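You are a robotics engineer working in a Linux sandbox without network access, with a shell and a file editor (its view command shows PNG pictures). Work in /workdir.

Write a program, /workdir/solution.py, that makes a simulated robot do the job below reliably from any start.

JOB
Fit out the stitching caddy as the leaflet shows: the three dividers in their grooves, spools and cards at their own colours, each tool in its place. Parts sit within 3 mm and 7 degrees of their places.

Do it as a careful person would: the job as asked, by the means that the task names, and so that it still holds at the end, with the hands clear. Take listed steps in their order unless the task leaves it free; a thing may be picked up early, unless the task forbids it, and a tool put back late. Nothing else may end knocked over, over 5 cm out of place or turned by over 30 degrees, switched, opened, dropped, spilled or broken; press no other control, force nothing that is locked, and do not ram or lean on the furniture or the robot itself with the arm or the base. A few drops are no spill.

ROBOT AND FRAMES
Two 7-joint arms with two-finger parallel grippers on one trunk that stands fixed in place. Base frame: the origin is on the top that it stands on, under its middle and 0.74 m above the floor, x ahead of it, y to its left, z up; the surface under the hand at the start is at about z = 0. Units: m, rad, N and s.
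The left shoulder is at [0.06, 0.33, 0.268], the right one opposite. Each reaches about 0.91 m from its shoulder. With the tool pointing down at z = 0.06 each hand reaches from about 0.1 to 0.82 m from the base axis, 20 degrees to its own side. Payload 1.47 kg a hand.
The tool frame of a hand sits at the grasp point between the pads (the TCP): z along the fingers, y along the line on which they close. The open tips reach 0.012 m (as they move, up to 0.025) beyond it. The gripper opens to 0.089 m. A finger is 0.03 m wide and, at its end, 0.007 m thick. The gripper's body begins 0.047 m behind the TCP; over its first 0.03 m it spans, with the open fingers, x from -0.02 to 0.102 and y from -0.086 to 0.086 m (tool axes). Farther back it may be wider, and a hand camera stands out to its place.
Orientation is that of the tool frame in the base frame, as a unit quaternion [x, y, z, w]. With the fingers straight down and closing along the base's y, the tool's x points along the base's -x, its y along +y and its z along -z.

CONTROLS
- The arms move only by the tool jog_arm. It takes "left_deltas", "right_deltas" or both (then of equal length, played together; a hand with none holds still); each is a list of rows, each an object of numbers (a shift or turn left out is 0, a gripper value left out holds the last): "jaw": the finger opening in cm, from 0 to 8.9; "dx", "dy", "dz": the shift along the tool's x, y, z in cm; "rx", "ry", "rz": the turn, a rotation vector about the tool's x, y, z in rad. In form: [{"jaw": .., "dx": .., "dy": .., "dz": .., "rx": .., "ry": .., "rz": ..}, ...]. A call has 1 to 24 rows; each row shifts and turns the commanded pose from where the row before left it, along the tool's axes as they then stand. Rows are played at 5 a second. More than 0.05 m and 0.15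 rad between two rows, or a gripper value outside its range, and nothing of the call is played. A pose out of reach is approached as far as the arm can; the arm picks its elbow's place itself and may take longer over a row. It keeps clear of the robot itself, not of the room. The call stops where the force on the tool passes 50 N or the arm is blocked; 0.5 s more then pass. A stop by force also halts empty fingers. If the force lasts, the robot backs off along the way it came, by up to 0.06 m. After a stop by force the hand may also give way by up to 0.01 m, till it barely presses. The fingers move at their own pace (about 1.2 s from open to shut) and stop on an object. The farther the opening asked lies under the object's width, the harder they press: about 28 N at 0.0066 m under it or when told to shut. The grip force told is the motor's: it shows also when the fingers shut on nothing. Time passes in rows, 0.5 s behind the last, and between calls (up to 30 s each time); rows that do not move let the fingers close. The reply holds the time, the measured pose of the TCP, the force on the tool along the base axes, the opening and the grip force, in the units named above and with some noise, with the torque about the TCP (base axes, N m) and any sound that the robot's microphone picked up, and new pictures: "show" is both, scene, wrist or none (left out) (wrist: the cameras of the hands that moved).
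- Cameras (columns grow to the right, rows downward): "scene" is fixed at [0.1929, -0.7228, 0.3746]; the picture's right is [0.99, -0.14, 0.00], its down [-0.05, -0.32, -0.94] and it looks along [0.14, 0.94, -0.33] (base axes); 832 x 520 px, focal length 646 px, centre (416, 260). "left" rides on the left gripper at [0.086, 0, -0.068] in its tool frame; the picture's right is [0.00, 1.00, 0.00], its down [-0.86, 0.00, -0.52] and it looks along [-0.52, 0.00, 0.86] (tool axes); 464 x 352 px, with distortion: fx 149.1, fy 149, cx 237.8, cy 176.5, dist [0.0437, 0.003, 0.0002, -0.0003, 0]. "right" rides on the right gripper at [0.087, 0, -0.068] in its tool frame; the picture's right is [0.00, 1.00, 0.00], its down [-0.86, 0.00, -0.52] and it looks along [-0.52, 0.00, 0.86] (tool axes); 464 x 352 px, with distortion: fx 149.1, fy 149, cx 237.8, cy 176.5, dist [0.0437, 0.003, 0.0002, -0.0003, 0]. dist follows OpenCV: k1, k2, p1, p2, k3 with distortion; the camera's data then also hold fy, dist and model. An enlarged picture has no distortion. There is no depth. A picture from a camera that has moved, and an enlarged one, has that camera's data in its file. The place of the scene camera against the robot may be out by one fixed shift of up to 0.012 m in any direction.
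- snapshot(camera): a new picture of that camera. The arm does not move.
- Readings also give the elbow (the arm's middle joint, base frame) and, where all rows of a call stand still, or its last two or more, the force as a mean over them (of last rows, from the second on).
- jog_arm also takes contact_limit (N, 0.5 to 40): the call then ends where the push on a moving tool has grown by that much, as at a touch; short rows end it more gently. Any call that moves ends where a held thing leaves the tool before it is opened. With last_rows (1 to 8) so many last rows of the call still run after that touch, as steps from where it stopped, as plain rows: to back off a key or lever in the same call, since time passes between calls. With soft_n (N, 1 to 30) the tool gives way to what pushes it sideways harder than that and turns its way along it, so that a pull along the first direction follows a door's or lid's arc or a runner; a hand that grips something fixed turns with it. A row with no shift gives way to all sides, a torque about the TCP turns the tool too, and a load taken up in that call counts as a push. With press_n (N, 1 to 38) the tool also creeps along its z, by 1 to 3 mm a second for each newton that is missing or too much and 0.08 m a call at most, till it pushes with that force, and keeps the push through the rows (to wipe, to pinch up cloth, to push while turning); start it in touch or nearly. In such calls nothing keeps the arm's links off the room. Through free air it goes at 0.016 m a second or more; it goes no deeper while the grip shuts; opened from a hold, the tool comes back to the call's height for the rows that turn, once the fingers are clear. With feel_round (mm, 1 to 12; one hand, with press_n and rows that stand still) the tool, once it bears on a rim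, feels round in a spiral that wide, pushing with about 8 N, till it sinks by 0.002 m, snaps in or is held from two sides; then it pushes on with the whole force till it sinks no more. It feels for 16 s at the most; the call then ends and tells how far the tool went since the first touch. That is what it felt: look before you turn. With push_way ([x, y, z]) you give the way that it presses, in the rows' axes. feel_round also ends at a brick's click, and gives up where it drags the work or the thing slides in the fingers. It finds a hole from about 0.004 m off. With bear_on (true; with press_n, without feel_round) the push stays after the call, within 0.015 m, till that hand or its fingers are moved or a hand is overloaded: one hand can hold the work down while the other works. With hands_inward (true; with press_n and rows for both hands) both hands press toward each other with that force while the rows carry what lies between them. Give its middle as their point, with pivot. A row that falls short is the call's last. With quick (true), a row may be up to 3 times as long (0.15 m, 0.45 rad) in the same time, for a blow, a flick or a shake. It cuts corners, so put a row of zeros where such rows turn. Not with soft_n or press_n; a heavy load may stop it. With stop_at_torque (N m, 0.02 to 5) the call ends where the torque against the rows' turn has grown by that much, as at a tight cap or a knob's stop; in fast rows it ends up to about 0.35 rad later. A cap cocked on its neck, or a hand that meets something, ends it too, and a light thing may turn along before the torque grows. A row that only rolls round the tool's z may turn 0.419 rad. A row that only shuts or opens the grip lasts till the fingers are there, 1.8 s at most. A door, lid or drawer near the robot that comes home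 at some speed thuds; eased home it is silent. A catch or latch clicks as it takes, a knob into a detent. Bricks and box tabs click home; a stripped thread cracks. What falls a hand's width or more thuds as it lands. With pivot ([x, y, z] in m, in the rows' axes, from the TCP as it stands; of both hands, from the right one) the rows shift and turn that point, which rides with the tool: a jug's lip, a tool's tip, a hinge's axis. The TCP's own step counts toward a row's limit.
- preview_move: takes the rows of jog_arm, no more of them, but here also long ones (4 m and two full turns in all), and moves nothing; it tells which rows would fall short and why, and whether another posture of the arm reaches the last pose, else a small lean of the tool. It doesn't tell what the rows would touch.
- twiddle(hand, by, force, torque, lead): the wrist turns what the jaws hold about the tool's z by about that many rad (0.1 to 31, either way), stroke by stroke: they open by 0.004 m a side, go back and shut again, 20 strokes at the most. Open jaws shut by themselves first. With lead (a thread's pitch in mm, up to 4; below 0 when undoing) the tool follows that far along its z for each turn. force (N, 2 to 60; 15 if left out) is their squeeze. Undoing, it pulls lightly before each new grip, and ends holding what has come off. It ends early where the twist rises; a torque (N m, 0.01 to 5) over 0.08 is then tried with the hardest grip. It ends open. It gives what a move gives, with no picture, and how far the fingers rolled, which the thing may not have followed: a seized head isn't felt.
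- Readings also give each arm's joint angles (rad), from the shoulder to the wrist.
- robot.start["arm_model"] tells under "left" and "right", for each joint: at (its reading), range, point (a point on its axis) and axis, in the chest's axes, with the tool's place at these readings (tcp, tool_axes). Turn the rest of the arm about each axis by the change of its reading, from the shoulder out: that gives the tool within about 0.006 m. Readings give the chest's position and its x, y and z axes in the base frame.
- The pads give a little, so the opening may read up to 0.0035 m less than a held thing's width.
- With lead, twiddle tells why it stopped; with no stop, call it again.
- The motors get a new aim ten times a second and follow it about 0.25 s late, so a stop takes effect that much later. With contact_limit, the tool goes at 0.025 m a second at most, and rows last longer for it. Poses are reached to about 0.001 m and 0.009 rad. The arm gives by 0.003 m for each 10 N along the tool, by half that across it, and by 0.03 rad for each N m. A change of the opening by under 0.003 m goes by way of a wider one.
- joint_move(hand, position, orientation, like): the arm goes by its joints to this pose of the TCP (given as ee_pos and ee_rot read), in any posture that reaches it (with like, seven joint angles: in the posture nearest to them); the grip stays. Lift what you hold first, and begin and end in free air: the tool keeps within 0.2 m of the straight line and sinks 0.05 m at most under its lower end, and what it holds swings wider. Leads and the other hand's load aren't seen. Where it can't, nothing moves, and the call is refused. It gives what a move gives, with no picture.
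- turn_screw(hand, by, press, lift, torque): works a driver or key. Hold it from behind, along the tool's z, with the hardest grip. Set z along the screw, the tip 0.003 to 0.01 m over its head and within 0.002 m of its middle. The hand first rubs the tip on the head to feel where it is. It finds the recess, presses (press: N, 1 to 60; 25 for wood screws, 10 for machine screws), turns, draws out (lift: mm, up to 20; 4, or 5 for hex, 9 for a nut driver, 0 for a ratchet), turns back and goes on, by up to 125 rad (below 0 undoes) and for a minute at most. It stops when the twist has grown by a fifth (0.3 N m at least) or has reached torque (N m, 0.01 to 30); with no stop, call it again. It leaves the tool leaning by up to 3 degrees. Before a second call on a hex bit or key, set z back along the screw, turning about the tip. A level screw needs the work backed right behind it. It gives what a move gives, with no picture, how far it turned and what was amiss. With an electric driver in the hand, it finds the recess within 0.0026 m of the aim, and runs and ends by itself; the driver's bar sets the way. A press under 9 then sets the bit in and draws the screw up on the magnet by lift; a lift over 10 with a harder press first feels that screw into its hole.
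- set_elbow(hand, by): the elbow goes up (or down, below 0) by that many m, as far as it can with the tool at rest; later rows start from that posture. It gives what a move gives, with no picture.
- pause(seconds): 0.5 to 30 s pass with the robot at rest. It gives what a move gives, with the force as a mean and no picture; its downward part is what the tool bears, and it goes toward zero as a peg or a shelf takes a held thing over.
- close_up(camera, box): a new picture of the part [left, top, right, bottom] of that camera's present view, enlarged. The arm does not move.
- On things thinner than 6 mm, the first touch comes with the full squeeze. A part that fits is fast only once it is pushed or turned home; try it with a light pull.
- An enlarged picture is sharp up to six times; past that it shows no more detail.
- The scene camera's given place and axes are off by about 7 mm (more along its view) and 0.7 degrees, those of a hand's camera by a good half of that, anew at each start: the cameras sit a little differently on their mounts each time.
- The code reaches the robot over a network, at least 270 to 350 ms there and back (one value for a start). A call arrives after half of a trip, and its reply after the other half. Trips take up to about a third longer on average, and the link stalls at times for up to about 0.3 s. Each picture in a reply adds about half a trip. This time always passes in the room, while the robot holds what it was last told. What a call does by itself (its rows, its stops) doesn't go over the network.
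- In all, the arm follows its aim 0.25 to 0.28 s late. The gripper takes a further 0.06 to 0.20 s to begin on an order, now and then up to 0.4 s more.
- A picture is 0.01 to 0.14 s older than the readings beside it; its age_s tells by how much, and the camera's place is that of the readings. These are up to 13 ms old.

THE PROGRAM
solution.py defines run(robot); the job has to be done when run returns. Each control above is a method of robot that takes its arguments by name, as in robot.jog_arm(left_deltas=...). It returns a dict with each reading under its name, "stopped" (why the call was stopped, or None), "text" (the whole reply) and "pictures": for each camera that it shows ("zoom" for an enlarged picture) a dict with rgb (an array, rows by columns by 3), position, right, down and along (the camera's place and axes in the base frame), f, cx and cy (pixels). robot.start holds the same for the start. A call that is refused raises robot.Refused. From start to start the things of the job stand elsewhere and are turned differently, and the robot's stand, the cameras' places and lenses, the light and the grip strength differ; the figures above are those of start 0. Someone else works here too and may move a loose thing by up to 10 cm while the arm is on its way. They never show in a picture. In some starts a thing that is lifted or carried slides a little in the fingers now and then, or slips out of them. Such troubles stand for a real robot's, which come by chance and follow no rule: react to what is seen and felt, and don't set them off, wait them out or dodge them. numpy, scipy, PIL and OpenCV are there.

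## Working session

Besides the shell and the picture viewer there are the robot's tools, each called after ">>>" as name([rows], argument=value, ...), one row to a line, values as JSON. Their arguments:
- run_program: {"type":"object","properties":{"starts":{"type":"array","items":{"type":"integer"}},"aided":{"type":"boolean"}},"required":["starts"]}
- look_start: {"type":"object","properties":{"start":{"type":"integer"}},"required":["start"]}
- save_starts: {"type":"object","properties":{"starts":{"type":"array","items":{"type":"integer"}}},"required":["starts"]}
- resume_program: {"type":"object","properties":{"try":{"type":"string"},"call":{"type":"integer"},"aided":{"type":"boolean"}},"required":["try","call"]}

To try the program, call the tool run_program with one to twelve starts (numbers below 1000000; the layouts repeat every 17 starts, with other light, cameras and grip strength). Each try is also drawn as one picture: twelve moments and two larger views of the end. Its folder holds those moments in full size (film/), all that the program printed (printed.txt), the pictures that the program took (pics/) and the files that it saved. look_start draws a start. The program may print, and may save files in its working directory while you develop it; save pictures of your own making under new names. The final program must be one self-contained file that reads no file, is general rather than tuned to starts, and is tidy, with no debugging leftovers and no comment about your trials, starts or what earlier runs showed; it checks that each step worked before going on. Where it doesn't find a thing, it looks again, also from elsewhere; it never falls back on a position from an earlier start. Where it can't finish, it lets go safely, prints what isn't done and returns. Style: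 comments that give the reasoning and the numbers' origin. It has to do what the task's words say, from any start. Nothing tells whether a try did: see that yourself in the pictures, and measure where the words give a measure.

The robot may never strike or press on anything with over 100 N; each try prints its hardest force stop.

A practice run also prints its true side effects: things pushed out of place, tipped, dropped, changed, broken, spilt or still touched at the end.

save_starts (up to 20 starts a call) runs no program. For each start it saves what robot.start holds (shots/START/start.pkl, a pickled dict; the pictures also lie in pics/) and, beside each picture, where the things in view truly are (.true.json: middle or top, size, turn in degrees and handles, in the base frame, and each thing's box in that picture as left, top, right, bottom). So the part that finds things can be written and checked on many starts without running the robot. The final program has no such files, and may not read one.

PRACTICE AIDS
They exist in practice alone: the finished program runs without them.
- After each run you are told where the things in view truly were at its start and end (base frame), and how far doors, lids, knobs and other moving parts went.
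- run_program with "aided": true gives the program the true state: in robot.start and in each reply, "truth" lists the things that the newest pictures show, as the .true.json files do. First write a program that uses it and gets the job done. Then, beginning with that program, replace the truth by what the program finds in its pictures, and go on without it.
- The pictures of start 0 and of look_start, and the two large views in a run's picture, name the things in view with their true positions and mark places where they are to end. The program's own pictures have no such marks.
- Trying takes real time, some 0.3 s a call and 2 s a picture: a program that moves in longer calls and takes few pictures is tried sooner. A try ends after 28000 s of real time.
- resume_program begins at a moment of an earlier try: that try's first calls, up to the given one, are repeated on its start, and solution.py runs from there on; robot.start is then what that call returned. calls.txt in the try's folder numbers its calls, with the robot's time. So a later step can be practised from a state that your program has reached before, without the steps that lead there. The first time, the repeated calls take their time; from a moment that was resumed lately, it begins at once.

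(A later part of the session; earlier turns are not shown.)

```bash
cd /workdir; cat src/10_geometry.py src/20_shape.py
```

```text
import collections
import functools
import itertools
import math
import operator

import cv2
import numpy as np
from scipy.ndimage import maximum_filter, minimum_filter
from scipy.optimize import least_squares
from scipy.spatial import ConvexHull, cKDTree
from scipy.spatial.transform import Rotation

MM = 1e-3
UP = np.array([0.0, 0.0, 1.0])


# ---------------------------------------------------------------------------
# Poses are 4 x 4 matrices, in metres.
# ---------------------------------------------------------------------------

def pose(position=(0, 0, 0), axes=None):
    matrix = np.eye(4)
    matrix[:3, 3] = position
    if axes is not None:
        matrix[:3, :3] = axes
    return matrix


def turn(vector):
    return Rotation.from_rotvec(vector).as_matrix()


def upright(x, y, yaw=0.0, z=0.0):
    return pose((x, y, z), turn(UP * yaw))


def nudge(six):
    """The pose of a shift (first three numbers) and a rotation vector."""
    return pose(six[:3], turn(six[3:]))


def shifted(where, shift):
    return pose(shift) @ where


def tilt_of(matrix):
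    """How far a pose's z is from straight up."""
    return math.acos(np.clip(matrix[2, 2], -1, 1))


def inverse(matrix):
    return pose(-matrix[:3, :3].T @ matrix[:3, 3], matrix[:3, :3].T)


def carry(matrix, points):
    return np.asarray(points) @ matrix[:3, :3].T + matrix[:3, 3]


def rotation_of(matrix):
    return Rotation.from_matrix(matrix[:3, :3]).as_rotvec()


def yaw_of(matrix):
    return math.atan2(matrix[1, 0], matrix[0, 0])


def unit(vector):
    vector = np.asarray(vector, float)
    return vector / (np.linalg.norm(vector, axis=-1, keepdims=True) + 1e-12)


def wrap(angle):
    return (angle + math.pi) % (2 * math.pi) - math.pi


# ---------------------------------------------------------------------------
# Shapes. One description of a thing serves for its edges in a picture, for
# what it hides, and for keeping the hand clear of it.
# ---------------------------------------------------------------------------

class Shape:
    """A union of prisms and turned bodies. Sizes are given in mm."""

    EDGE_STEP = 2.0       # mm between the points that are tried on an edge
    MAX_FACES = 14        # a twelve-sided drum with its two lids

    def __init__(self):
        self.planes = np.zeros((0, self.MAX_FACES, 4))   # convex pieces
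        self.colours = []                                # one name a piece
        self.balls = np.zeros((0, 4))                    # and a ball round it
        self.hulls = []                                  # and its corners
        self.edge_rows = np.zeros((0, 13))   # point, tangent, two normals, always shown
        self.cones = []

    def piece(self, corners, colour):
        corners = np.asarray(corners, float) * MM
        faces = ConvexHull(corners).equations
        faces = faces[np.unique(faces.round(5) + 0.0, axis=0, return_index=True)[1]]
        padded = np.resize(faces, (self.MAX_FACES, 4))
        self.planes = np.concatenate([self.planes, padded[None]])
        self.colours.append(colour)
        middle = (corners.min(0) + corners.max(0)) / 2
        self.balls = np.vstack([self.balls, [*middle, np.linalg.norm(corners - middle, axis=1).max()]])
        self.hulls.append(corners)
        return self

    def add_edge(self, points, tangents, normal_a, normal_b, marked):
        columns = [np.asarray(points) * MM, tangents, normal_a, normal_b]
        rows = np.hstack([np.broadcast_to(c, (len(points), 3)) for c in columns]
                         + [np.full((len(points), 1), float(marked))])
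        self.edge_rows = np.vstack([self.edge_rows, rows])

    def line(self, a, b, normal_a, normal_b, marked=True):
        a, b = np.array(a, float), np.array(b, float)
        # A short edge, as at a board's end, may be all that tells one direction: it gets more points.
        length = np.linalg.norm(b - a)
        count = round(max(length / self.EDGE_STEP, min(length * 1.2, 7)) + 0.013)
        share = (np.arange(count)[:, None] + 0.5) / count
        self.add_edge(a + share * (b - a), unit(b - a), normal_a, normal_b, marked)

    def box(self, xs, ys, zs, colour, edges=True):
        spans = [sorted(xs), sorted(ys), sorted(zs)]
        self.piece(list(itertools.product(*spans)), colour)
        if edges:
            axes = np.eye(3)
            for along in range(3):
                u, v = (along + 1) % 3, (along + 2) % 3
                for i, j in itertools.product((0, 1), repeat=2):
                    foot = axes[u] * spans[u][i] + axes[v] * spans[v][j]
                    self.line(foot + axes[along] * spans[along][0], foot + axes[along] * spans[along][1],
                              axes[u] * (2 * i - 1), axes[v] * (2 * j - 1))
        return self

    def outline(self, corners, thickness):
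        """The edges of a board in the x-z plane, with its wood on the left of the way round."""
        sides = list(zip(corners, corners[1:] + corners[:1]))
        normals = [unit([b[1] - a[1], 0, a[0] - b[0]]) for a, b in sides]
        half = thickness / 2
        for k, (a, b) in enumerate(sides):
            for sign in (-1, 1):
                self.line((a[0], sign * half, a[1]), (b[0], sign * half, b[1]), normals[k], (0, sign, 0))
            if normals[k] @ normals[k - 1] < 0.8:
                self.line((a[0], -half, a[1]), (a[0], half, a[1]), normals[k], normals[k - 1])
        return self

    def slab(self, corners, thickness, colour):
        """A convex piece of such a board."""
        return self.piece([(x, s * thickness / 2, z) for x, z in corners for s in (-1, 1)], colour)

    def bundle(self, corners, low, high, colour):
        """A soft upright body with this section (anticlockwise): only its contour shows."""
        self.piece([(x, y, z) for x, y in corners for z in (low, high)], colour)
        sides = list(zip(corners, corners[1:] + corners[:1]))
        normals = [unit([b[1] - a[1], a[0] - b[0], 0]) for a, b in sides]
        for k, (a, b) in enumerate(sides):
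            self.line((*a, low), (*a, high), normals[k], normals[k - 1], marked=False)
            self.line((*a, low), (*b, low), normals[k], -UP, marked=False)
            self.line((*a, high), (*b, high), normals[k], UP, marked=False)
        return self

    def lathe(self, x, y, profile, bore=0.0):
        """A turned body: (radius, height, colour of the stretch below) from the foot up."""
        centre = np.array([x, y, 0.0])

        def circle(radius, height, angles):
            return centre + np.stack([radius * np.cos(angles), radius * np.sin(angles),
                                      np.full(len(angles), float(height))], 1)

        twelve = np.arange(13) * math.pi / 6
        for (r0, z0, _), (r1, z1, colour) in zip(profile, profile[1:]):
            if z1 > z0 and bore:
                for k in range(12):
                    self.piece(np.vstack([circle(r, z, twelve[k:k + 2]) for r, z in
                                          ((r0, z0), (r1, z1), (bore * 1.04, z0), (bore * 1.04, z1))]), colour)
            elif z1 > z0:
                self.piece(np.vstack([circle(r0, z0, twelve[:12]), circle(r1, z1, twelve[:12])]), colour)
        foot, head = profile[0], profile[-1]
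        path = [(bore, foot[1], foot[2])] + list(profile) + [(bore, head[1], head[2])]
        if bore:
            path.append((bore, foot[1], head[2]))
        normals = [unit([b[1] - a[1], a[0] - b[0]]) for a, b in zip(path, path[1:])]
        for k in range(1, len(path) - 1):
            radius, height, colour = path[k]
            count = max(12, round(2 * math.pi * radius / self.EDGE_STEP + 0.013))
            angles = np.arange(count) * 2 * math.pi / count
            outward = np.stack([np.cos(angles), np.sin(angles), np.zeros(count)], 1)
            below, above = (outward * n[0] + UP * n[1] for n in normals[k - 1:k + 1])
            marked = normals[k - 1] @ normals[k] < 0.65 or colour != path[k + 1][2]
            self.add_edge(circle(radius, height, angles), np.cross(UP, outward), below, above, marked)
        self.cones += [(centre * MM, a[0] * MM, a[1] * MM, b[0] * MM, b[1] * MM)
                       for a, b in zip(profile, profile[1:]) if b[1] - a[1] > 1.0]
        return self

    def all_edges(self, eye):
        """Edge points, their tangents, and which of them face an eye (all in the shape's frame)."""
        rows = self.edge_rows
        sight = unit(eye - rows[:, :3])
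        a, b = (sight * rows[:, 6:9]).sum(1), (sight * rows[:, 9:12]).sum(1)
        shown = np.where(rows[:, 12] > 0, np.maximum(a, b) > 0, a * b < 0)
        points, tangents, shown = [rows[:, :3]], [rows[:, 3:6]], [shown]
        for centre, r0, z0, r1, z1 in self.cones:
            # The sight grazes a cone where its normal stands square to the sight.
            offset = eye - centre
            cosine = (r0 + (offset[2] - z0) * (r1 - r0) / (z1 - z0)) / (math.hypot(*offset[:2]) + 1e-9)
            count = max(1, round((z1 - z0) / MM / self.EDGE_STEP * 1.5 + 0.013))
            share = (np.arange(count)[:, None] + 0.5) / count
            for sign in (-1, 1):
                angle = math.atan2(offset[1], offset[0]) + sign * math.acos(np.clip(cosine, -1, 1))
                outward = np.array([math.cos(angle), math.sin(angle), 0])
                low, high = centre + outward * r0 + UP * z0, centre + outward * r1 + UP * z1
                points.append(low + share * (high - low))
                tangents.append(np.tile(unit(high - low), (count, 1)))
                shown.append(np.full(count, abs(cosine) < 0.95))
        return np.vstack(points), np.vstack(tangents), np.concatenate(shown)

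    def entry(self, eye, points):
        """Where the sight from an eye to each point first enters the shape (1 is at the
        point, infinity is never), and through which piece."""
        sights = (points - eye).astype(np.float32)
        # Only a sight that meets the ball round a piece can meet the piece.
        to_balls = (self.balls[:, :3] - eye).astype(np.float32)
        nearest = unit(sights).astype(np.float32) @ to_balls.T
        rays, pieces = np.nonzero((to_balls ** 2).sum(1) - nearest ** 2 < self.balls[:, 3] ** 2)
        heights = (self.planes[..., :3] @ eye + self.planes[..., 3])[pieces]
        rates = np.einsum("nfk,nk->nf", self.planes[pieces, :, :3], sights[rays])
        cross = -heights / np.where(np.abs(rates) < 1e-9, 1e-9, rates)
        enter = np.where(rates <= -1e-9, cross, 0).max(1)
        met = enter < np.where(rates > -1e-9, cross, np.inf).min(1)
        table = np.full(nearest.shape, np.inf, np.float32)
        table[rays[met], pieces[met]] = enter[met]
        return table.min(1), table.argmin(1)

    def distance(self, points):
        """How far points are outside the shape; near a corner it tells a little too little."""
        heights = points @ self.planes[..., :3].reshape(-1, 3).T + self.planes[..., 3].ravel()
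        return heights.reshape(len(points), -1, self.MAX_FACES).max(2).min(1)

    def surface(self):
        """Points all over the outside, their normals and their colours, found by casting rays."""
        chance = np.random.default_rng(0)
        low, high = self.corners.min(0), self.corners.max(0)
        points, pieces = [], []
        for eye in unit(chance.normal(size=(60, 3))):
            aims = chance.uniform(low, high, (150, 3))
            share, piece = self.entry(eye, aims)
            met = np.isfinite(share)
            points.append(eye + (aims[met] - eye) * share[met, None])
            pieces.append(piece[met])
        points, pieces = np.vstack(points), np.concatenate(pieces)
        planes = self.planes[pieces]
        face = (np.einsum("nfk,nk->nf", planes[..., :3], points) + planes[..., 3]).argmax(1)
        order = chance.permutation(len(points))
        return points[order], planes[order, face[order], :3], np.array(self.colours)[pieces[order]]

    def swatches(self):
        """For each colour: a few points that bear it, with their normals, and as many points
        4 mm outside, with the ways out to them. A small mark gets more than its share."""
        points, normals, colours = self.surface
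        names, counts = np.unique(colours, return_counts=True)
        shares = np.sqrt(counts) / np.sqrt(counts).sum()
        around = np.random.default_rng(0).uniform(points.min(0) - 0.015, points.max(0) + 0.015, (4000, 3))
        gap, nearest = cKDTree(points).query(around)
        ways = unit(around - points[nearest])
        halo = points[nearest] + ways * 0.004
        hull = ConvexHull(self.corners).equations
        outside = (gap > 0.008) & ((halo @ hull[:, :3].T + hull[:, 3]).max(1) > 0.001)
        result = {}
        for name, share in zip(names, shares):
            count = round(share * (90 + 20 * len(names)))
            on = np.flatnonzero(colours == name)[:count]
            off = np.flatnonzero((colours[nearest] == name) & outside)[:count]
            result[name] = points[on], normals[on], halo[off], ways[off]
        return result

    def cloud(self):
        """Points on the edges and faces, to keep the hand clear of."""
        return np.vstack([self.edge_rows[:, :3], self.surface[0][:400]])

    def corners(self):
        return np.vstack(self.hulls)

    def middle(self):
        return (self.corners.min(0) + self.corners.max(0)) / 2

    def size(self):
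        return np.ptp(self.corners, axis=0).max()


class Body:
    """Something with a pose that pictures can tell: a thing, or a camera on its mount."""

    def __init__(self, shape=None, where=None):
        self.shape = shape
        self.pose = where
```

```bash
cd /workdir; cat src/30_things.py src/35_gripper.py
```

```text
# ---------------------------------------------------------------------------
# The kit, in mm, as measured in enlarged pictures. Each part has its origin in
# the middle of its foot and z up; a flat part lies in its x-z plane. The caddy
# has x along its length, from the spools to the cards.
# ---------------------------------------------------------------------------

FLOOR = 8.0           # top of the caddy's felt
RIM = 35.8            # top of its walls
ROW = 36.0            # the two rows of places lie this far to either side
GROOVE = 38.0         # the short dividers stand this far from the middle
PEGS = {"blue": (-59, -ROW), "green": (-95, -ROW), "yellow": (-59, ROW), "red": (-95, ROW)}
SLOTS = {"teal": (95, -ROW), "orange": (59, -ROW), "purple": (95, ROW), "pink": (59, ROW)}
RING, CUP, POST = (0, -ROW), (-17, ROW), (18, ROW)
SIDES = (-1, 1)


def caddy_shape():
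    shape = Shape()
    long, wide, long_in, wide_in = 119.65, 74.65, 113.2, 68.2
    shape.box((-long_in, long_in), (-wide_in, wide_in), (0, FLOOR), "felt", edges=False)
    for s in SIDES:
        shape.box((-long, long), (s * wide_in, s * wide), (0, RIM), "walnut", edges=False)
        shape.box((s * long_in, s * long), (-wide, wide), (0, RIM), "walnut", edges=False)
        for x, y, z, out in ((long, wide, RIM, s), (long_in, wide_in, RIM, -s), (long_in, wide_in, FLOOR, -s)):
            shape.line((-x, s * y, z), (x, s * y, z), UP, (0, out, 0))
            shape.line((s * x, -y, z), (s * x, y, z), UP, (out, 0, 0))
        for k in SIDES:
            shape.box((s * long_in, s * (long_in - 4)), (k * 3.5, k * 7.45), (FLOOR, RIM), "walnut")
            for x in (-GROOVE, GROOVE):
                shape.box((x + k * 3.5, x + k * 7.45), (s * wide_in, s * (wide_in - 4)), (FLOOR, RIM), "walnut")
    for colour, (x, y) in PEGS.items():
        shape.lathe(x, y, [(11.9, FLOOR, colour), (11.9, FLOOR + 0.2, colour)])
        shape.lathe(x, y, [(3.1, FLOOR, colour), (3.1, 30.25, colour), (2.15, 32, colour)])
    for colour, (x, y) in SLOTS.items():
        top = 16.6
        for s in SIDES:
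            shape.box((x + s * 1.6, x + s * 5.85), (y - 21.9, y + 21.9), (FLOOR, top), colour, edges=False)
            shape.box((x - 5.85, x + 5.85), (y + s * 17.8, y + s * 21.9), (FLOOR, top), colour, edges=False)
            for dx, dy, z, out in ((5.85, 21.9, FLOOR, s), (5.85, 21.9, top, s), (1.6, 17.8, top, -s)):
                shape.line((x + s * dx, y - dy, z), (x + s * dx, y + dy, z), UP, (out, 0, 0))
                shape.line((x - dx, y + s * dy, z), (x + dx, y + s * dy, z), UP, (0, out, 0))
    shape.lathe(*RING, [(23.25, FLOOR, "oak"), (23.25, 15.2, "oak")], bore=19.7)
    shape.lathe(*CUP, [(13.3, FLOOR, "oak"), (13.3, 21.2, "oak")], bore=9.55)
    shape.lathe(*POST, [(r, z, "oak") for r, z in ((9.4, FLOOR), (9.4, 28), (6.1, 28), (6.1, 38.2), (5, 40.2))])
    return shape


def spool_shape(colour):
    return Shape().lathe(0, 0, [(14, 0, "beech"), (14.9, 0.9, "beech"), (14.9, 3, "beech"), (13.5, 4.9, "beech"),
                                (13.5, 34.9, colour), (14.9, 36.8, "beech"), (14.9, 38.9, "beech"),
                                (14, 39.8, "oak")], bore=4.1)


def pincushion_shape():
    return Shape().lathe(0, 0, [(17.5, 0, "oak"), (18.9, 1.4, "oak"), (18.9, 28, "oak"), (17.85, 29.4, "oak"),
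                                (19.2, 35.6, "velvet"), (15.7, 43.5, "velvet"), (13.2, 45.8, "velvet"),
                                (3, 48, "velvet")])


def needle_case_shape():
    return Shape().lathe(0, 0, [(8.0, 0, "enamel"), (8.87, 1.5, "enamel"), (8.87, 46, "enamel"), (8.87, 49, "brass"),
                                (8.87, 62, "enamel"), (6.9, 65, "enamel"), (2, 67, "enamel")])


def thimble_shape():
    return Shape().lathe(0, 0, [(r, z, "steel") for r, z in ((9.7, 0), (9.7, 1.8), (8.95, 2.5), (7.63, 19), (5.7, 21.6))])


def mirrored(half):
    """A whole outline from its right half, which runs from the foot to the top."""
    return half + [(-x, z) for x, z in reversed(half)]


def card_shape(colour):
    floss = [(7.6, -3.8), (12.9, -2.6), (13.8, -0.8), (13.8, 0.8), (12.9, 2.6), (7.6, 3.8)]
    shape = Shape().bundle(mirrored(floss), 12.9, 33.1, colour)
    for tab in ([(15.5, 0), (17, 1.5), (17, 11.1), (13, 12.1)], [(13, 34), (17, 35), (17, 44.5), (15.5, 46)]):
        shape.slab(mirrored(tab), 2.1, "white").outline(mirrored(tab), 2.1)
    return shape


def short_divider_shape():
    shape = Shape().outline([(-67.3, 0), (67.3, 0), (67.3, 28), (5.35, 28), (3.6, 26.25), (3.6, 13.7),
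                             (-3.6, 13.7), (-3.6, 26.25), (-5.35, 28), (-67.3, 28)], 5.9)
    for xs, zs in (((-67.3, 67.3), (0, 13.7)), ((-67.3, -3.6), (13.7, 28)), ((3.6, 67.3), (13.7, 28))):
        shape.box(xs, (-2.95, 2.95), zs, "oak", edges=False)
    return shape


def handle_divider_shape():
    shape = Shape()
    shape.outline(mirrored([(34.5, 0), (34.5, 14.4), (41.5, 14.4), (41.5, 0), (112.4, 0), (112.4, 28), (62, 28),
                            (43, 69), (40.7, 72.8), (34.6, 75.5)]), 5.9)
    shape.outline(mirrored([(23, 61.4), (28, 56.9), (28, 48.4), (23, 43.9)]), 5.9)
    for half in ([(34.5, 0), (34.5, 14.4)], [(112.4, 14.4), (112.4, 28)], [(62, 28), (54.6, 43.9)],
                 [(46.5, 61.4), (40.7, 72.8), (34.6, 75.5)]):
        shape.slab(mirrored(half), 5.9, "oak")
    for s in SIDES:
        shape.slab([(s * 28, 43.9), (s * 54.6, 43.9), (s * 46.5, 61.4), (s * 28, 61.4)], 5.9, "oak")
        shape.box((s * 41.5, s * 112.4), (-2.95, 2.95), (0, 14.4), "oak", edges=False)
    return shape


def rack_shape(length, width, height, colour):
    return Shape().box((-length / 2, length / 2), (-width / 2, width / 2), (0, height), colour)


class Thing(Body):
    """key is the colour to look for; after a turn by period about its z it looks the same (0: round)."""

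    def __init__(self, name, shape, key, period):
        super().__init__(shape)
        self.name, self.key, self.period = name, key, period
        self.lost = True      # then its pose, if it has one, is only where it was last seen

    @property
    def middle(self):
        return carry(self.pose, self.shape.middle)

    @property
    def cloud(self):
        return carry(self.pose, self.shape.cloud)

    def resting(self, tilt, height=0.0):
        """Its pose when it is tipped over by this angle with its lowest point at this height."""
        tipped = pose(axes=turn([tilt, 0, 0] if self.period else [0, tilt, 0]))
        return shifted(tipped, UP * (height - carry(tipped, self.shape.corners)[:, 2].min()))


class Part(Thing):
    """place: x, y, z and turn of its seat in the caddy. entry: height of the rim that its foot
    meets first, and play: how far it may be off there along its x and y. The pads take it at the
    height hold, where it is width wide."""

    def __init__(self, name, shape, key, period, place, entry, play, hold, width):
        super().__init__(name, shape, key, period)
        x, y, z, yaw = place
        self.seat = upright(x * MM, y * MM, yaw, z * MM)
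        self.entry, self.hold, self.width = (entry - z) * MM, hold * MM, width * MM
        self.play = np.array(play) * MM
        self.reversible = name.endswith(("spool", "card"))    # both its ends are alike
        self.seated = False
        self.stood = None     # its pose before it was last picked up
        # How far it may be off, or lean, in a slot or on a peg.
        self.snug = np.array([MM, MM, MM, 0.06, 2 * MM / shape.size, MM / shape.size * (period > 0)])

    @property
    def alike(self):
        """The turns that leave it as it is."""
        count = 2 if self.period else 24
        turns = [upright(0, 0, 2 * math.pi * k / count) for k in range(count)]
        upended = pose(2 * self.shape.middle, turn([0, math.pi, 0]))
        return turns + [spin @ upended for spin in turns if self.reversible]


def parts_in_order():
    """The leaflet's steps: short dividers, spools, cards, tools, and the handle divider last."""
    flat, across = math.pi, math.pi / 2
    parts = [Part("short divider", short_divider_shape(), "oak", flat,
                  (s * GROOVE, 0, FLOOR, across), RIM, (0.9, 0.55), 22, 5.9) for s in SIDES]
    # The pads stay above the caddy's walls on a spool, and above the floss on a card.
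    parts += [Part(f"{colour} spool", spool_shape(colour), colour, 0,
                   (*xy, FLOOR, 0), 32, (1.1, 1.1), 37, 29.8) for colour, xy in PEGS.items()]
    parts += [Part(f"{colour} card", card_shape(colour), colour, flat,
                   (*xy, FLOOR, across), 16.6, (1.5, 0.55), 44, 2.1) for colour, xy in SLOTS.items()]
    return parts + [
        Part("thimble", thimble_shape(), "steel", 0, (*POST, 28, 0), 40.2, (1.5, 1.5), 13, 17.6),
        Part("needle case", needle_case_shape(), "enamel", 0, (*CUP, FLOOR, 0), 21.2, (0.8, 0.8), 54, 17.7),
        Part("pincushion", pincushion_shape(), "velvet", 0, (*RING, FLOOR, 0), 15.2, (0.8, 0.8), 28, 38),
        Part("handle divider", handle_divider_shape(), "oak", flat, (0, 0, FLOOR, 0), RIM, (0.8, 0.55), 64, 5.9)]


# ---------------------------------------------------------------------------
# The gripper, in mm along the tool's axes: the sizes that are given, and what
# each hand's camera shows of its own fingers and of the other hand.
# ---------------------------------------------------------------------------

WIDE_OPEN = 0.089
# Where a hand's camera is said to sit. The camera's place in a picture is steadier
# than the reading of the tool's pose, so the tool's pose is taken from it.
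CAMERA_SEAT = pose((0.0865, 0, -0.068), np.array([[0, 1, 0], [-0.8556, 0, -0.5176], [-0.5176, 0, 0.8556]]).T)


def tip_depth(opening):
    """How far the fingertips reach beyond the TCP: the fingers swing on 55 mm links."""
    return (math.sqrt(55 ** 2 - (opening / MM / 2 - 9) ** 2) - 29.9) * MM


@functools.cache
def gripper_shape(opening_mm, whole=True):
    """The whole hand, or only what its own camera sees of it."""
    shape = Shape()
    pad, tip = opening_mm / 2, tip_depth(opening_mm * MM) / MM
    for s in SIDES:
        shape.box((-15, 15), (s * pad, s * (pad + 7)), (tip - 40, tip), "black")
        shape.box((-9, 9), (s * (pad + 7), s * (pad + 14)), (tip - 40, tip - 11), "black", edges=False)
        link = [(pad + 2, tip - 38), (pad + 18, tip - 38), (55 + opening_mm * 0.42, -42), (pad * 0.5, -55)]
        shape.piece([(x, s * y, z) for x in (-13, 13) for y, z in link], "black")
    shape.box((-27, 27), (-55, 55), (-80, -47), "white", edges=False)
    if whole:
        shape.box((-58, 50), (-55, 55), (-260, -80), "white", edges=False)
        shape.box((27, 104), (-18, 18), (-110, -62), "black", edges=False)
    return shape
```

```bash
cd /workdir; cat src/40_views.py
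```

```text
# ---------------------------------------------------------------------------
# Pictures, and fitting the edges of a shape to them.
# ---------------------------------------------------------------------------

# The tones of the colours (see View.tone), less that of the table in the same camera.
COLOURS = {
    "table": (0, 0, 0), "felt": (0.17, -0.20, -0.11), "walnut": (0.38, -0.29, -0.91),
    "oak": (0.33, -0.42, -0.30), "beech": (0.31, -0.36, -0.13), "birch": (0.22, -0.28, 0.03),
    "pine": (0.34, -0.46, -0.16), "red": (0.95, -0.05, -1.0), "yellow": (0.29, -0.85, -0.50),
    "green": (-0.17, -0.48, -0.95), "blue": (-0.14, 0.29, -0.90), "teal": (-0.48, -0.10, -0.82),
    "orange": (0.70, -0.66, -0.65), "purple": (0.38, 0.33, -0.75), "pink": (0.64, 0.09, -0.40),
    "velvet": (0.88, -0.05, -0.59), "enamel": (-0.42, 0.0, -0.82), "brass": (0.2, -0.5, -0.5),
    "steel": (0.06, -0.03, -0.15), "white": (0.14, -0.11, -0.03),
}


class View:
    """An enlarged picture (these have no distortion), with the fingers as they stood in it."""

    # Brightness and two colour differences: an edge may show in any of them.
    CHANNELS = np.array([[0.33, 0.34, 0.33], [1, -1, 0], [0.5, 0.5, -1]], np.float32)

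    def __init__(self, picture, camera, fingers=None):
        left, _, right = np.linalg.svd(np.stack([picture[k] for k in ("right", "down", "along")], 1))
        self.told = pose(picture["position"], left @ right)
        self.camera = camera
        self.fingers = fingers
        self.focal = picture["f"]
        self.centre = np.array([picture["cx"], picture["cy"]]) - 0.5   # told from the pixel's corner
        self.rgb = np.asarray(picture["rgb"])
        self.size = np.array(self.rgb.shape[1::-1])
        self.maps = {}

    @property
    def pose(self):
        return self.told @ self.camera.pose

    def channels(self):
        return cv2.GaussianBlur(self.rgb.astype(np.float32), (0, 0), 0.7) @ self.CHANNELS.T

    def tone(self):
        """log(red / green), log(blue / green) and log(brightness); the 8 calms the grain in the dark."""
        logs = np.log(cv2.GaussianBlur(self.rgb.astype(np.float32), (0, 0), 1.0) + 8)
        return logs @ np.array([[1, -1, 0], [0, -1, 1], [1 / 3] * 3], np.float32).T

    def depth(self):
        """How far the sight through each pixel is free: not at all where the hand's own fingers are."""
        mask = np.ones(self.rgb.shape[:2], np.float32)
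        for corners in self.fingers.shape.hulls:
            pixels = self.project(carry(self.fingers.pose, corners))[0]
            cv2.fillConvexPoly(mask, cv2.convexHull(pixels.round().astype(np.int32)), 0)
        return 10 * cv2.erode(mask, np.ones((5, 5), np.uint8))

    def explained(self):
        """From 0 to 1: how far a pixel shows nothing new."""
        return self.likeness("table")

    def likeness(self, colour):
        """From 0 to 1: how like that colour each pixel is."""
        red, blue, light = cv2.split(self.tone - self.camera.table)
        mean_red, mean_blue, mean_light = COLOURS[colour]
        strength, hue = math.hypot(mean_red, mean_blue), math.atan2(mean_blue, mean_red)
        # Shade and sheen change how strong a colour looks by a quarter, but hardly its hue.
        along = (red * math.cos(hue) + blue * math.sin(hue) - strength) / (0.018 + 0.22 * strength)
        across = (blue * math.cos(hue) - red * math.sin(hue)) / (0.018 + 0.06 * strength)
        off = along ** 2 + across ** 2 + ((light - mean_light) / 0.4) ** 2
        return 1 / (1 + (off / 4) ** 2)

    def evidence(self, colour):
        """From 0 to 255: how far each pixel shows something new of that colour."""
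        if colour not in self.maps:
            self.maps[colour] = (255 * self.likeness(colour) * (1 - self.explained)).astype(np.uint8)
        return self.maps[colour]

    def expect(self, things):
        """Allow for known things: for what they hide, and for their colours, which parts share."""
        rows, columns = np.mgrid[1:self.size[1]:3, 1:self.size[0]:3]
        rays, eye = self.rays(np.column_stack([columns.ravel(), rows.ravel()])), self.pose[:3, 3]
        depth, colours = np.full(len(rays), 10, np.float32), np.full(len(rays), "table", object)
        for thing in things:
            into = inverse(thing.pose)
            near = np.flatnonzero(np.linalg.norm(np.cross(unit(rays), thing.middle - eye), axis=1) < 0.7 * thing.shape.size)
            share, piece = thing.shape.entry(carry(into, eye), carry(into, eye + rays[near]))
            met = share < depth[near]
            depth[near[met]], colours[near[met]] = share[met], np.array(thing.shape.colours)[piece[met]]

        def spread(values):
            coarse = cv2.dilate(values.reshape(rows.shape).astype(np.float32), np.ones((3, 3), np.uint8))
            return cv2.resize(coarse, tuple(self.size), interpolation=cv2.INTER_NEAREST)

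        self.depth, self.maps = np.minimum(self.depth, spread(depth) + 0.003), {}
        for colour in set(colours):
            self.explained = np.maximum(self.explained, self.likeness(colour) * spread(colours == colour))

    def sample(self, local, colour):
        """For points in the camera's frame: the evidence of a colour there, and which are in sight."""
        pixels, inside = self.pixels(local)
        column, row = np.moveaxis(np.where(inside[..., None], pixels + 0.5, 0).astype(int), -1, 0)
        return self.evidence(colour)[row, column] / 255, inside & (local[..., 2] < self.depth[row, column])

    def rays(self, pixels):
        return np.column_stack([(pixels - self.centre) / self.focal, np.ones(len(pixels))]) @ self.pose[:3, :3].T

    def pixels(self, local):
        """The pixels of points in the camera's frame, and which of them are in the picture."""
        depth = np.maximum(local[..., 2:], 0.01)
        pixels = local[..., :2] / depth * self.focal + self.centre
        return pixels, (local[..., 2] > 0.01) & ((pixels > 3) & (pixels < self.size - 4)).all(-1)

    def project(self, points):
        return self.pixels(carry(inverse(self.pose), points))

    def hidden(self, points, bodies):
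        """Which points lie behind the fingers or behind one of these bodies."""
        eye = self.pose[:3, 3]
        short_of_point = 1 - 0.6 * MM / np.linalg.norm(points - eye, axis=1)
        result = np.zeros(len(points), bool)
        for body in list(bodies) + ([self.fingers] if self.fingers else []):
            into = inverse(body.pose)
            result |= body.shape.entry(carry(into, eye), carry(into, points))[0] < short_of_point
        return result

    def in_shade(self, points):
        """Which points lie between nearly shut pads, where it is too dark to see an edge."""
        _, half_gap, tip = np.abs(self.fingers.shape.corners[3])
        x, y, z = carry(inverse(self.fingers.pose), points).T
        return (half_gap < 0.004) & (np.abs(x + 0.002) < 0.016) & (np.abs(y) < 0.006) & (z < tip + 0.003)

    def nearest_edges(self, pixels, normals, reach):
        """How far along each normal the best edge lies, in pixels, and its strength."""
        steps = np.arange(-reach - 1.5, reach + 1.51, 0.5)
        along = normals[:, ::-1] * (-1, 1)
        profile = 0
        for offset in (-1.5, 0, 1.5):
            at = (pixels[:, None] + normals[:, None] * steps[:, None] + along[:, None] * offset).astype(np.float32)
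            profile = profile + cv2.remap(self.channels, at[..., 0], at[..., 1], cv2.INTER_LINEAR,
                                          borderMode=cv2.BORDER_REPLICATE) / 3
        slope = np.linalg.norm(profile[:, 2:] - profile[:, :-2], axis=2)
        before, middle, after, steps = slope[:, :-2], slope[:, 1:-1], slope[:, 2:], steps[2:-2]
        merit = np.where((middle >= after) & (middle > before), middle * np.exp(-0.72 * (steps / reach) ** 2), 0)
        best = merit.argmax(1)
        a, b, c = (m[np.arange(len(best)), best] for m in (before, middle, after))
        return steps[best] + 0.25 * (a - c) / np.minimum(a - 2 * b + c, -1e-6), b * (merit.max(1) > 0)


def edge_terms(view, body, others, reach):
    """For each edge point in sight: the miss in pixels, a weight, and how the miss changes
    with the poses of the body and of the camera."""
    to_camera = inverse(view.pose) @ body.pose
    points, tangents, shown = body.shape.all_edges(inverse(to_camera)[:3, 3])
    local = carry(to_camera, points)
    pixels, inside = view.pixels(local)
    keep = np.flatnonzero(shown & inside)
    placed = carry(body.pose, points[keep])
    keep = keep[~view.hidden(placed, {body, *others}) & ~view.in_shade(placed)]
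    if not len(keep):
        return np.zeros(0), np.zeros(0), np.zeros((0, 6)), np.zeros((0, 6))
    points, local, pixels = points[keep], local[keep], pixels[keep]
    along = unit(view.pixels(local + tangents[keep] @ to_camera[:3, :3].T * 1e-4)[0] - pixels)
    normals = along[:, ::-1] * (-1, 1)
    miss, strength = view.nearest_edges(pixels, normals, max(1.5, reach * view.focal / np.median(local[:, 2])))
    depth = local[:, 2:]
    rate = np.hstack([normals, -(normals * local[:, :2]).sum(1, keepdims=True) / depth]) * view.focal / depth
    own = rate @ to_camera[:3, :3]
    # Grain alone makes slopes of up to some 4 grey levels a pixel; 20 is a plain edge.
    weight = np.where(strength > 4, np.minimum(strength / 20, 1), 0)
    return miss, weight, np.hstack([own, np.cross(points, own)]), -np.hstack([rate, np.cross(local, rate)])


def fit(views, bodies, doubts, reaches, others=()):
    """Move bodies and cameras till the edges of the bodies lie on those in the pictures.

    doubts gives, for all that may move, how far it may be off: three shifts and three
    turns in its own axes. reaches (mm) tell how far to look for an edge, round by round.
    Returns the share of the edge points in sight that have met their edge, each counted by
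    how much of the pose hangs on it."""
    movers = list(doubts)
    stiffness = 1 / np.maximum(np.concatenate([doubts[m] for m in movers]), 1e-7) ** 2
    total = np.zeros(len(stiffness))
    for reach in reaches:
        misses, weights, rates, scales = [], [], [], []
        for view, body in itertools.product(views, bodies):
            miss, weight, by_body, by_camera = edge_terms(view, body, [*bodies, *others], reach * MM)
            misses.append(miss)
            weights.append(weight)
            scales.append(np.linalg.norm(by_body[:, :3], axis=1))
            rates.append(np.hstack([by_body * (m is body) + by_camera * (m is view.camera) for m in movers]))
        miss, weight, rate = np.concatenate(misses), np.concatenate(weights), np.vstack(rates)
        if np.count_nonzero(weight) < 8:
            return 0.0
        step = np.zeros(len(total))
        for _ in range(10):
            left = miss - rate @ step
            # While the reach is long, a point that is far from its edge still has a say.
            spread = max(0.3, 1.5 * np.median(np.abs(left[weight > 0])), 1.2 * (reach - reaches[-1]))
            # Neighbouring points err alike, so each counts as if it were good to 3 spreads.
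            trust = weight / (1 + (left / spread) ** 2) / (3 * spread) ** 2
            step = np.linalg.solve((rate.T * trust) @ rate + np.diag(stiffness),
                                   (rate.T * trust) @ miss - stiffness * total)
        total += step
        for mover, six in zip(movers, step.reshape(-1, 6)):
            mover.pose = mover.pose @ nudge(six)
    met = (weight > 0) & (np.abs(miss - rate @ step) < np.maximum(1.2, 0.25 * MM * np.concatenate(scales)))
    leverage = (rate * np.linalg.solve(rate.T @ rate + np.diag(stiffness), rate.T).T).sum(1)
    return float(np.average(met, weights=leverage + leverage.mean() / 2))
```

```bash
cd /workdir; cat src/50_search.py src/60_hand.py
```

```text
# ---------------------------------------------------------------------------
# Finding a thing by its colours: many poses are tried at once.
# ---------------------------------------------------------------------------

GOOD_FIT = 0.78       # of a thing in its true pose some 0.9 of the edges fit, in a false one under 0.6

Finding = collections.namedtuple("Finding", "merit share pose")
merit_of = operator.attrgetter("merit")


def table_tone(views):
    """The tone of the pale blue table: the commonest one near where it usually lies."""
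    tones = np.vstack([view.tone[::6, ::6].reshape(-1, 3) for view in views])
    tones = tones[(np.hypot(tones[:, 0] + 0.09, tones[:, 1] - 0.04) < 0.13) & (tones[:, 2] > 4.6)]
    crowd = cKDTree(tones[::8, :2]).query_ball_point(tones[::40, :2], 0.015, return_length=True)
    near = np.linalg.norm(tones[:, :2] - tones[::40][crowd.argmax(), :2], axis=1) < 0.02
    return np.median(tones[near], 0)


def colour_score(views, shape, poses, doubt=0.3):
    """For each pose, from 0 to 1: how far the shape's colours are where it would be, and
    are not just outside it. doubt is how many blank views count against all of them."""
    total, weight = np.zeros(len(poses)), np.full(len(poses), doubt)
    for view in views:
        to_camera = (inverse(view.pose) @ poses).astype(np.float32)
        centres = to_camera[:, :3, :3] @ shape.middle + to_camera[:, :3, 3]
        margin = shape.size / 2 * view.focal / np.maximum(centres[:, 2:], 0.05)
        near = (np.abs(view.pixels(centres)[0] - view.size / 2) < view.size / 2 + margin).all(1)
        if not near.any():
            continue
        axes, origins = to_camera[near, :3, :3], to_camera[near, None, :3, 3]
        sight = np.einsum("nij,ni->nj", axes, -unit(centres[near]))

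        def sample(points, weights, colour):
            evidence, seen = view.sample(points.astype(np.float32) @ axes.transpose(0, 2, 1) + origins, colour)
            return np.array([(weights * seen * evidence).sum(1), (weights * seen).sum(1), weights.sum(1)])

        on = off = 0
        for colour, (points, normals, halo, ways) in shape.swatches.items():
            on = on + sample(points, np.maximum(sight @ normals.T, 0), colour)
            off = off + sample(halo, np.abs(sight @ ways.T) < 0.35, colour)
        share = on[1] / (on[2] + 1e-6)
        total[near] += share * (on[0] / (on[1] + 1e-6) - (off[0] + 0.1) / (off[1] + 1))
        weight[near] += share
    return total / weight


def jostle(shape, start, spread, count, chance):
    """Poses strewn round a start. spread: shifts along the shape's axes, turns about its middle."""
    steps = chance.normal(size=(count, 6)) * spread
    moves = np.tile(np.eye(4), (count, 1, 1))
    moves[:, :3, :3] = turn(steps[:, 3:])
    moves[:, :3, 3] = shape.middle + steps[:, :3] - moves[:, :3, :3] @ shape.middle
    return start @ moves


def polish(views, shape, start, spread, chance):
    """The pose near a start at which the colours fit best."""
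    for k in range(4):
        poses = jostle(shape, start, np.multiply(spread, 0.55 ** k), 40 * np.count_nonzero(spread), chance)
        poses[0] = start
        start = poses[colour_score(views, shape, poses, doubt=0.05).argmax()]
    return start


def doubts_of(thing, where, shift):
    """How far a thing may be off this pose. One that stands on the table can only slide and turn."""
    angle = 2 * shift / thing.shape.size
    free = tilt_of(where) > 1e-3 or abs(where[2, 3]) > 1e-4
    return np.array([shift, shift, shift * free, angle * free, angle * free, angle * (thing.period > 0)])


def lock_on(views, thing, doubt, others=(), tries=4):
    """Fit a thing's edges from its present pose; where few of them fit, try again from other
    poses near by. Returns the share of edges that fit."""
    chance = np.random.default_rng(0)
    start, best = thing.pose, (-1.0, thing.pose)
    first_reach = min(max(doubt[:3]) / MM, 5.0, thing.shape.size / MM / 10)
    for k in range(tries):
        if k:
            guess = jostle(thing.shape, start, np.multiply(doubt, 0.5 * (k > 1)), 1, chance)[0]
            thing.pose = polish(views, thing.shape, guess, doubt, chance)
        share = fit(views, [thing], {thing: doubt}, np.geomspace(max(first_reach, 1), 0.7, 6), others)
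        best = max(best, (share, thing.pose), key=lambda entry: entry[0])
        if share > GOOD_FIT:
            break
        thing.pose = start
    share, thing.pose = best
    return share


def edges_met(views, thing, others):
    """The plain share of a thing's edges that the pictures show just where it is thought to be."""
    return fit(views, [thing], {thing: np.zeros(6)}, [0.7], others)


def assess(views, thing, start, doubt, others, tries=1):
    """What the pictures make of the guess that a thing has this pose."""
    trial = Body(thing.shape, start)
    near = [view for view in views if view.project(carry(start, thing.shape.corners))[1].any()]
    share = lock_on(near, trial, doubt, others, tries) if near else 0
    return Finding(share * colour_score(views, thing.shape, trial.pose[None])[0], share, trial.pose)


def grid_step(thing):
    return max(thing.shape.size / 25, 0.004)


def likeliest(views, thing, poses, others, count):
    """Of many rough poses, the few that suit the colours best; then their edges have to fit as well."""
    shape, chance, found = thing.shape, np.random.default_rng(0), []
    if not len(poses):
        return found
    scores = np.concatenate([colour_score(views, shape, poses[k:k + 3000]) for k in range(0, len(poses), 3000)])
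    middles = poses[:, :3, :3] @ shape.middle + poses[:, :3, 3]
    while len(found) < count and scores.max() > 0.07:
        best = scores.argmax()
        agreement = (poses[:, :3, :3] * poses[best, :3, :3]).sum(1)
        alike = (agreement[:, 2] > 0.9) & ((np.abs(agreement[:, 1]) > 0.9) | (thing.period == 0))
        scores[alike & (np.linalg.norm(middles - middles[best], axis=1) < min(shape.size / 2, 0.03))] = 0
        doubt = doubts_of(thing, poses[best], grid_step(thing))
        found.append(assess(views, thing, polish(views, shape, poses[best], doubt, chance), doubt, others))
    return found


def yaws_for(thing, period):
    """Turns about the vertical, in steps that move a thing's ends by 12 mm at most."""
    count = max(1, round(period / min(0.35, 0.025 / thing.shape.size)))
    return turn(np.outer(np.arange(count) * period / count, UP))


def standing_poses(views, thing, allowed):
    """Rough poses of a thing that stands on the table: each patch of its key colour, at every turn."""
    key, cell, spots = thing.shape.swatches[thing.key][0].mean(0), grid_step(thing), []
    for view in views:
        rows, columns = np.nonzero((view.evidence(thing.key)[::3, ::3] > 150) & (view.depth[::3, ::3] > 0))
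        rays, eye = view.rays(np.column_stack([columns, rows]) * 3.0), view.pose[:3, 3]
        rays = rays[rays[:, 2] < -0.3]
        spots.append(eye + rays * (key[2] - eye[2]) / rays[:, 2:])
    spots = np.unique(np.round(np.vstack(spots)[:, :2] / cell), axis=0) * cell
    turned = np.array([pose(-axes @ key * (1, 1, 0), axes) for axes in yaws_for(thing, thing.period)])
    poses = np.tile(turned, (np.count_nonzero(allowed(spots)), 1, 1, 1))
    poses[..., :2, 3] += spots[allowed(spots), None]
    return poses.reshape(-1, 4, 4)


class Relief:
    """How high things stand over each 2 mm square of the table."""

    CELL, COUNT = 0.002, 1400

    def __init__(self, things, margin=0.0):
        heights = np.zeros((self.COUNT, self.COUNT), np.float32)
        hulls = [carry(thing.pose, hull) for thing in things for hull in thing.shape.hulls]
        for hull in sorted(hulls, key=lambda hull: hull[:, 2].max()):
            cv2.fillConvexPoly(heights, cv2.convexHull(self.cells(hull) + self.COUNT // 2), hull[:, 2].max())
        self.heights = cv2.dilate(heights, np.ones((2 * round(margin / self.CELL) + 1,) * 2, np.uint8)).ravel()

    def cells(self, points):
        return np.round(points[..., :2] / self.CELL).astype(np.int32)

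    def index(self, points):
        return self.cells(points) @ np.array([1, self.COUNT], np.int32)

    def at(self, index):
        return self.heights.take(index + (self.COUNT + 1) * (self.COUNT // 2), mode="clip")


def fallen_poses(views, part, allowed, relief):
    """Rough poses of a part that has come to rest anyhow, on the table or on other things."""
    shape, cell = part.shape, grid_step(part)
    # Over which spots does something of its key colour show, from all sides?
    spots = np.mgrid[-0.1:0.7:cell, -0.9:0.9:cell].reshape(2, -1).T
    spots = spots[allowed(spots)]
    points = np.array([np.column_stack([spots, np.full(len(spots), z)]) for z in np.arange(0.004, 0.07, 0.008)])
    votes, count = 0, 0.7
    for view in views:
        evidence, seen = view.sample(carry(inverse(view.pose), points), part.key)
        votes, count = votes + evidence * seen, count + seen
    votes = (votes / count).max(0)
    spots = spots[[k for k in np.argsort(-votes)[:250] if votes[k] > 0.15]]
    # There it is lowered, at every turn and tilt, till it touches. It can rest only
    # where no tilt near by lets its middle sink lower.
    rolls = np.arange(7 if part.reversible else 13) * math.pi / 12
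    pitches = np.arange(-4, 5) * min(0.26, 0.016 / shape.size) if part.period else [0]
    tilts = np.array([[turn([0, pitch, 0]) @ turn([roll, 0, 0]) for roll in rolls] for pitch in pitches])
    turns = yaws_for(part, 2 * math.pi)[:, None, None] @ tilts
    key = shape.swatches[part.key][0].mean(0)
    probes = (shape.cloud[::len(shape.cloud) // 110] - key) @ turns.swapaxes(-1, -2)
    offsets, hang, poses = relief.index(probes), probes[..., 2].astype(np.float32), [np.zeros((0, 4, 4))]
    for spot in spots:
        height = (relief.at(relief.index(spot) + offsets) - hang).max(-1)
        level = height + (turns @ (shape.middle - key))[..., 2]
        rests = (level <= minimum_filter(level, (1, 3, 3), mode="nearest")) & (height < 0.08)
        found = np.tile(np.eye(4), (np.count_nonzero(rests), 1, 1))
        found[:, :3, :3] = turns[rests]
        found[:, :3, 3] = (*spot, 0) + np.outer(height[rests], UP) - turns[rests] @ key
        poses.append(found)
    return np.vstack(poses)


# ---------------------------------------------------------------------------
# An arm with its gripper and camera.
# ---------------------------------------------------------------------------

class Setback(Exception):
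    """A step did not come out as it should."""


class Impasse(Setback):
    """To try again at once would not help."""


DOWN = np.diag([1.0, -1.0, -1.0])


def pointing_down(position, heading, lean=0.0):
    """A tool pose. heading is the side that the camera is on; a lean above 0 raises the camera."""
    return pose(position, turn(UP * heading) @ DOWN @ turn([0, lean, 0]))


def heading_of(tool):
    _, _, z, w = Rotation.from_matrix(tool[:3, :3] @ DOWN).as_quat()
    return 2 * math.atan2(z, w)


def backed(tool, distance):
    return tool @ pose((0, 0, -distance))


def at_height(tool, height):
    return shifted(tool, UP * max(height - tool[2, 3], 0))


def between(a, b, share):
    return pose(a[:3, 3] + share * (b[:3, 3] - a[:3, 3]), a[:3, :3] @ turn(share * rotation_of(inverse(a) @ b)))


def in_steps(poses, step, turn_step):
    """The way through these poses in short steps, without the first pose."""
    steps = []
    for a, b in zip(poses, poses[1:]):
        count = math.ceil(max(*np.divide(gap(a, b), (step, turn_step)), 1e-3))
        steps += [between(a, b, (k + 1) / count) for k in range(count)]
    return steps


def gap(a, b):
    """The distance and the angle between two poses."""
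    return np.linalg.norm(a[:3, 3] - b[:3, 3]), np.linalg.norm(rotation_of(inverse(a) @ b))


class Hand:
    def __init__(self, robot, side):
        self.robot, self.side = robot, side
        self.sign = 1 if side == "left" else -1
        self.shoulder = np.array([0.06, 0.33 * self.sign])
        self.lens = robot.start["pictures"][side]
        self.camera = Body(where=np.eye(4))    # how the camera sits off its told place
        self.reading = robot.start
        self.trim = np.eye(4)                  # from the tool's reading to its pose by the camera's place
        self.aim = self.tool_reading           # the commanded pose, from which the next row counts
        self.arrived, self.parked = True, False
        self.part = self.grip = None           # what it holds, and by which grip
        self.in_hand = None                    # that part's pose in the tool frame

    # -- readings

    def read(self, name):
        return self.reading[f"{self.side}_{name}"]

    @property
    def tool_reading(self):
        return pose(self.read("ee_pos"), Rotation.from_quat(self.read("ee_rot")).as_matrix())

    @property
    def tool(self):
        return self.tool_reading @ self.trim

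    def note(self, reply, aim):
        """The arm rests within a millimetre or two of its commanded pose. After a stop, or where
        it fell short, the pose that it has reached is the commanded one."""
        self.reading, self.parked = reply, False
        self.arrived = not reply["stopped"] and np.less(gap(aim, self.tool_reading), (0.003, 0.025)).all()
        self.aim = aim if self.arrived else self.tool_reading
        if self.part:
            self.part.pose = self.tool @ self.in_hand
            if "left the tool" in (reply["stopped"] or "") or self.read("opening") < 0.4 * self.grip.width:
                self.part.lost, self.part = True, None
                raise Setback("it slipped out of the fingers")

    # -- ways

    def polar(self, tool):
        """Bearing and distance from the shoulder, and the heading against that bearing. The last
        wrist joint follows that heading and cannot pass half a turn."""
        offset = tool[:2, 3] - self.shoulder
        bearing = math.atan2(offset[1], offset[0])
        return np.array([bearing, np.linalg.norm(offset), wrap(heading_of(tool) - bearing)])

    def route(self, start, end):
        """Poses from start to end round the shoulder, so that the arm need not fold or unwind."""
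        a, b = self.polar(start), self.polar(end)
        unturned = [upright(0, 0, -heading_of(tool)) @ tool for tool in (start, end)]
        count = min(5, 1 + int(max(abs(b[0] - a[0]) / 0.35, abs(b[2] - a[2]) / 1.2)))
        poses = []
        for share in np.arange(1, count + 1) / count:
            bearing, distance, heading = a + share * (b - a)
            step = upright(0, 0, bearing + heading) @ between(*unturned, share)
            step[:2, 3] = self.shoulder + distance * np.array([math.cos(bearing), math.sin(bearing)])
            poses.append(step)
        return poses

    def strain(self, tool):
        """How awkward a tool pose is for this arm. The wrist, 0.25 m behind the TCP, can be
        from 0.2 m (the elbow fully folded) to 0.71 m from the shoulder's axis."""
        _, distance, heading = self.polar(backed(tool, 0.25))
        if not 0.205 < distance < 0.715 or abs(heading) > 2.8:
            return math.inf
        return (max(0.28 - distance, 0) / 0.08) ** 2 + (max(distance - 0.55, 0) / 0.12) ** 2 + (heading / 2.4) ** 4

    def steps(self, poses, step, turn_step):
        """The way through these tool poses in short steps, as the readings will tell them."""
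        return in_steps([self.aim] + [tool @ inverse(self.trim) for tool in poses], step, turn_step)

    def rows(self, steps, **extra):
        changes = [inverse(a) @ b for a, b in zip([self.aim] + steps, steps)]
        numbers = [map(float, [*(change[:3, 3] * 100), *rotation_of(change)]) for change in changes]
        return {f"{self.side}_deltas": [dict(zip(("dx", "dy", "dz", "rx", "ry", "rz"), row), **extra)
                                        for row in numbers]}

    def reaches(self, poses):
        try:
            reply = self.robot.preview_move(**self.rows(self.steps(poses, 2.0, 3.0)))
        except self.robot.Refused:
            return False
        return "fall short" not in reply["text"]

    # -- moves

    def jog(self, steps, **options):
        self.note(self.robot.jog_arm(**self.rows(steps), **options), steps[-1])
        return self.arrived

    def move(self, *poses, touch=None, step=0.003):
        """Go through these poses; False if the arm did not get there. With touch (N), slowly and
        by feel. Two rows at rest end each call, so that the readings are those of a settled arm."""
        if touch:
            steps, options = self.steps(poses, step, 0.03), {"contact_limit": touch}
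        else:
            steps, options = self.steps(poses, *((0.02, 0.09) if self.part else (0.04, 0.14))), {}
        calls = [steps[k:k + 22] for k in range(0, len(steps), 22)]
        return all(self.jog(call + call[-1:] * 2, **options) for call in calls)

    def press_through(self, poses, force):
        """Go through these poses while the tool creeps down with this force."""
        down = -self.tool[2, :3]
        self.jog([tool @ inverse(self.trim) for tool in poses], press_n=force, push_way=down.tolist())
        self.aim = self.tool_reading

    def swing(self, tool):
        """Go by the joints, high over the table, into the plain posture with the elbow up."""
        bearing, _, heading = self.polar(tool)
        target = tool @ inverse(self.trim)
        try:
            self.note(self.robot.joint_move(
                hand=self.side, position=target[:3, 3].tolist(),
                orientation=Rotation.from_matrix(target[:3, :3]).as_quat().tolist(),
                like=[float(-self.sign * bearing), -0.3, 0.0, 2.2, 0.0, 1.1, float(self.sign * heading)]), target)
        except self.robot.Refused:
            return False
        return not self.reading["stopped"]

    def rise(self, height):
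        for _ in range(2):    # the first move after a slip is stopped at once
            if self.tool[2, 3] < height - 0.004:
                self.move(at_height(self.tool, height))

    def station(self, bearing, distance, height):
        spot = self.shoulder + distance * np.array([math.cos(bearing), math.sin(bearing)])
        return pointing_down((*spot, height), bearing)

    def park(self):
        if not self.parked:
            self.rise(0.22)
            self.parked = self.swing(self.station(self.sign * 0.95, 0.33, 0.33))

    def set_jaw(self, opening):
        jaw = float(np.clip(opening, 0, WIDE_OPEN) * 100)
        self.note(self.robot.jog_arm(**self.rows([self.aim], jaw=jaw)), self.aim)

    def close_on(self, part, grip):
        """Take hold of a part that stands between the open fingers; False if it is not there."""
        self.set_jaw(grip.width - 0.012)    # so far under its width the fingers press with their full force
        if not max(0.5 * grip.width, grip.width - 0.005) < self.read("opening") < grip.width + 0.002:
            self.set_jaw(grip.width + grip.gap)
            return False
        # The pads centre and square the part; along them it stays as it stood.
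        offset = inverse(self.tool) @ part.pose @ grip.tool
        self.in_hand = nudge([offset[0, 3], 0, offset[2, 3], 0, rotation_of(offset)[1], 0]) @ inverse(grip.tool)
        self.part, self.grip = part, grip
        return True

    def release(self, gap):
        self.part = None
        self.set_jaw(self.grip.width + gap)

    # -- pictures

    def zoom(self, box):
        picture = self.robot.close_up(camera=self.side, box=[int(round(b)) for b in box])["pictures"]["zoom"]
        view = View(picture, self.camera)
        tool = view.told @ inverse(CAMERA_SEAT)
        view.fingers = Body(gripper_shape(round(self.read("opening") / MM), False), tool)
        self.trim = inverse(self.tool_reading) @ tool
        if self.part:
            self.part.pose = tool @ self.in_hand
        return view

    def look(self, points):
        """An enlarged picture that takes in these points, as far as the camera sees them."""
        lens = self.lens
        size = np.array(lens["rgb"].shape[1::-1])
        local = carry(inverse(self.tool @ CAMERA_SEAT @ self.camera.pose), points)
        flat = local[:, :2] / np.maximum(local[:, 2:], 0.02)
        square = (flat ** 2).sum(1, keepdims=True)
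        pixels = flat * (1 + lens["dist"][0] * square + lens["dist"][1] * square ** 2) * lens["f"]
        pixels = np.clip(pixels + (lens["cx"], lens["cy"]), 0, size)
        # Past six times an enlargement shows no more.
        half = size / 2 * np.clip((np.ptp(pixels, axis=0) / size).max(), 1 / 6, 0.8)
        middle = np.clip((pixels.min(0) + pixels.max(0)) / 2, half, size - half)
        return self.zoom([*(middle - half), *(middle + half)])

    def look_all_round(self):
        """Four pictures that cover the view down to the palm."""
        return [self.zoom([x, y, x + 200, y + 152]) for x in (38, 238) for y in (0, 140)]


def box_round(centre, half):
    return centre + np.array(list(itertools.product(SIDES, repeat=3))) * half
```

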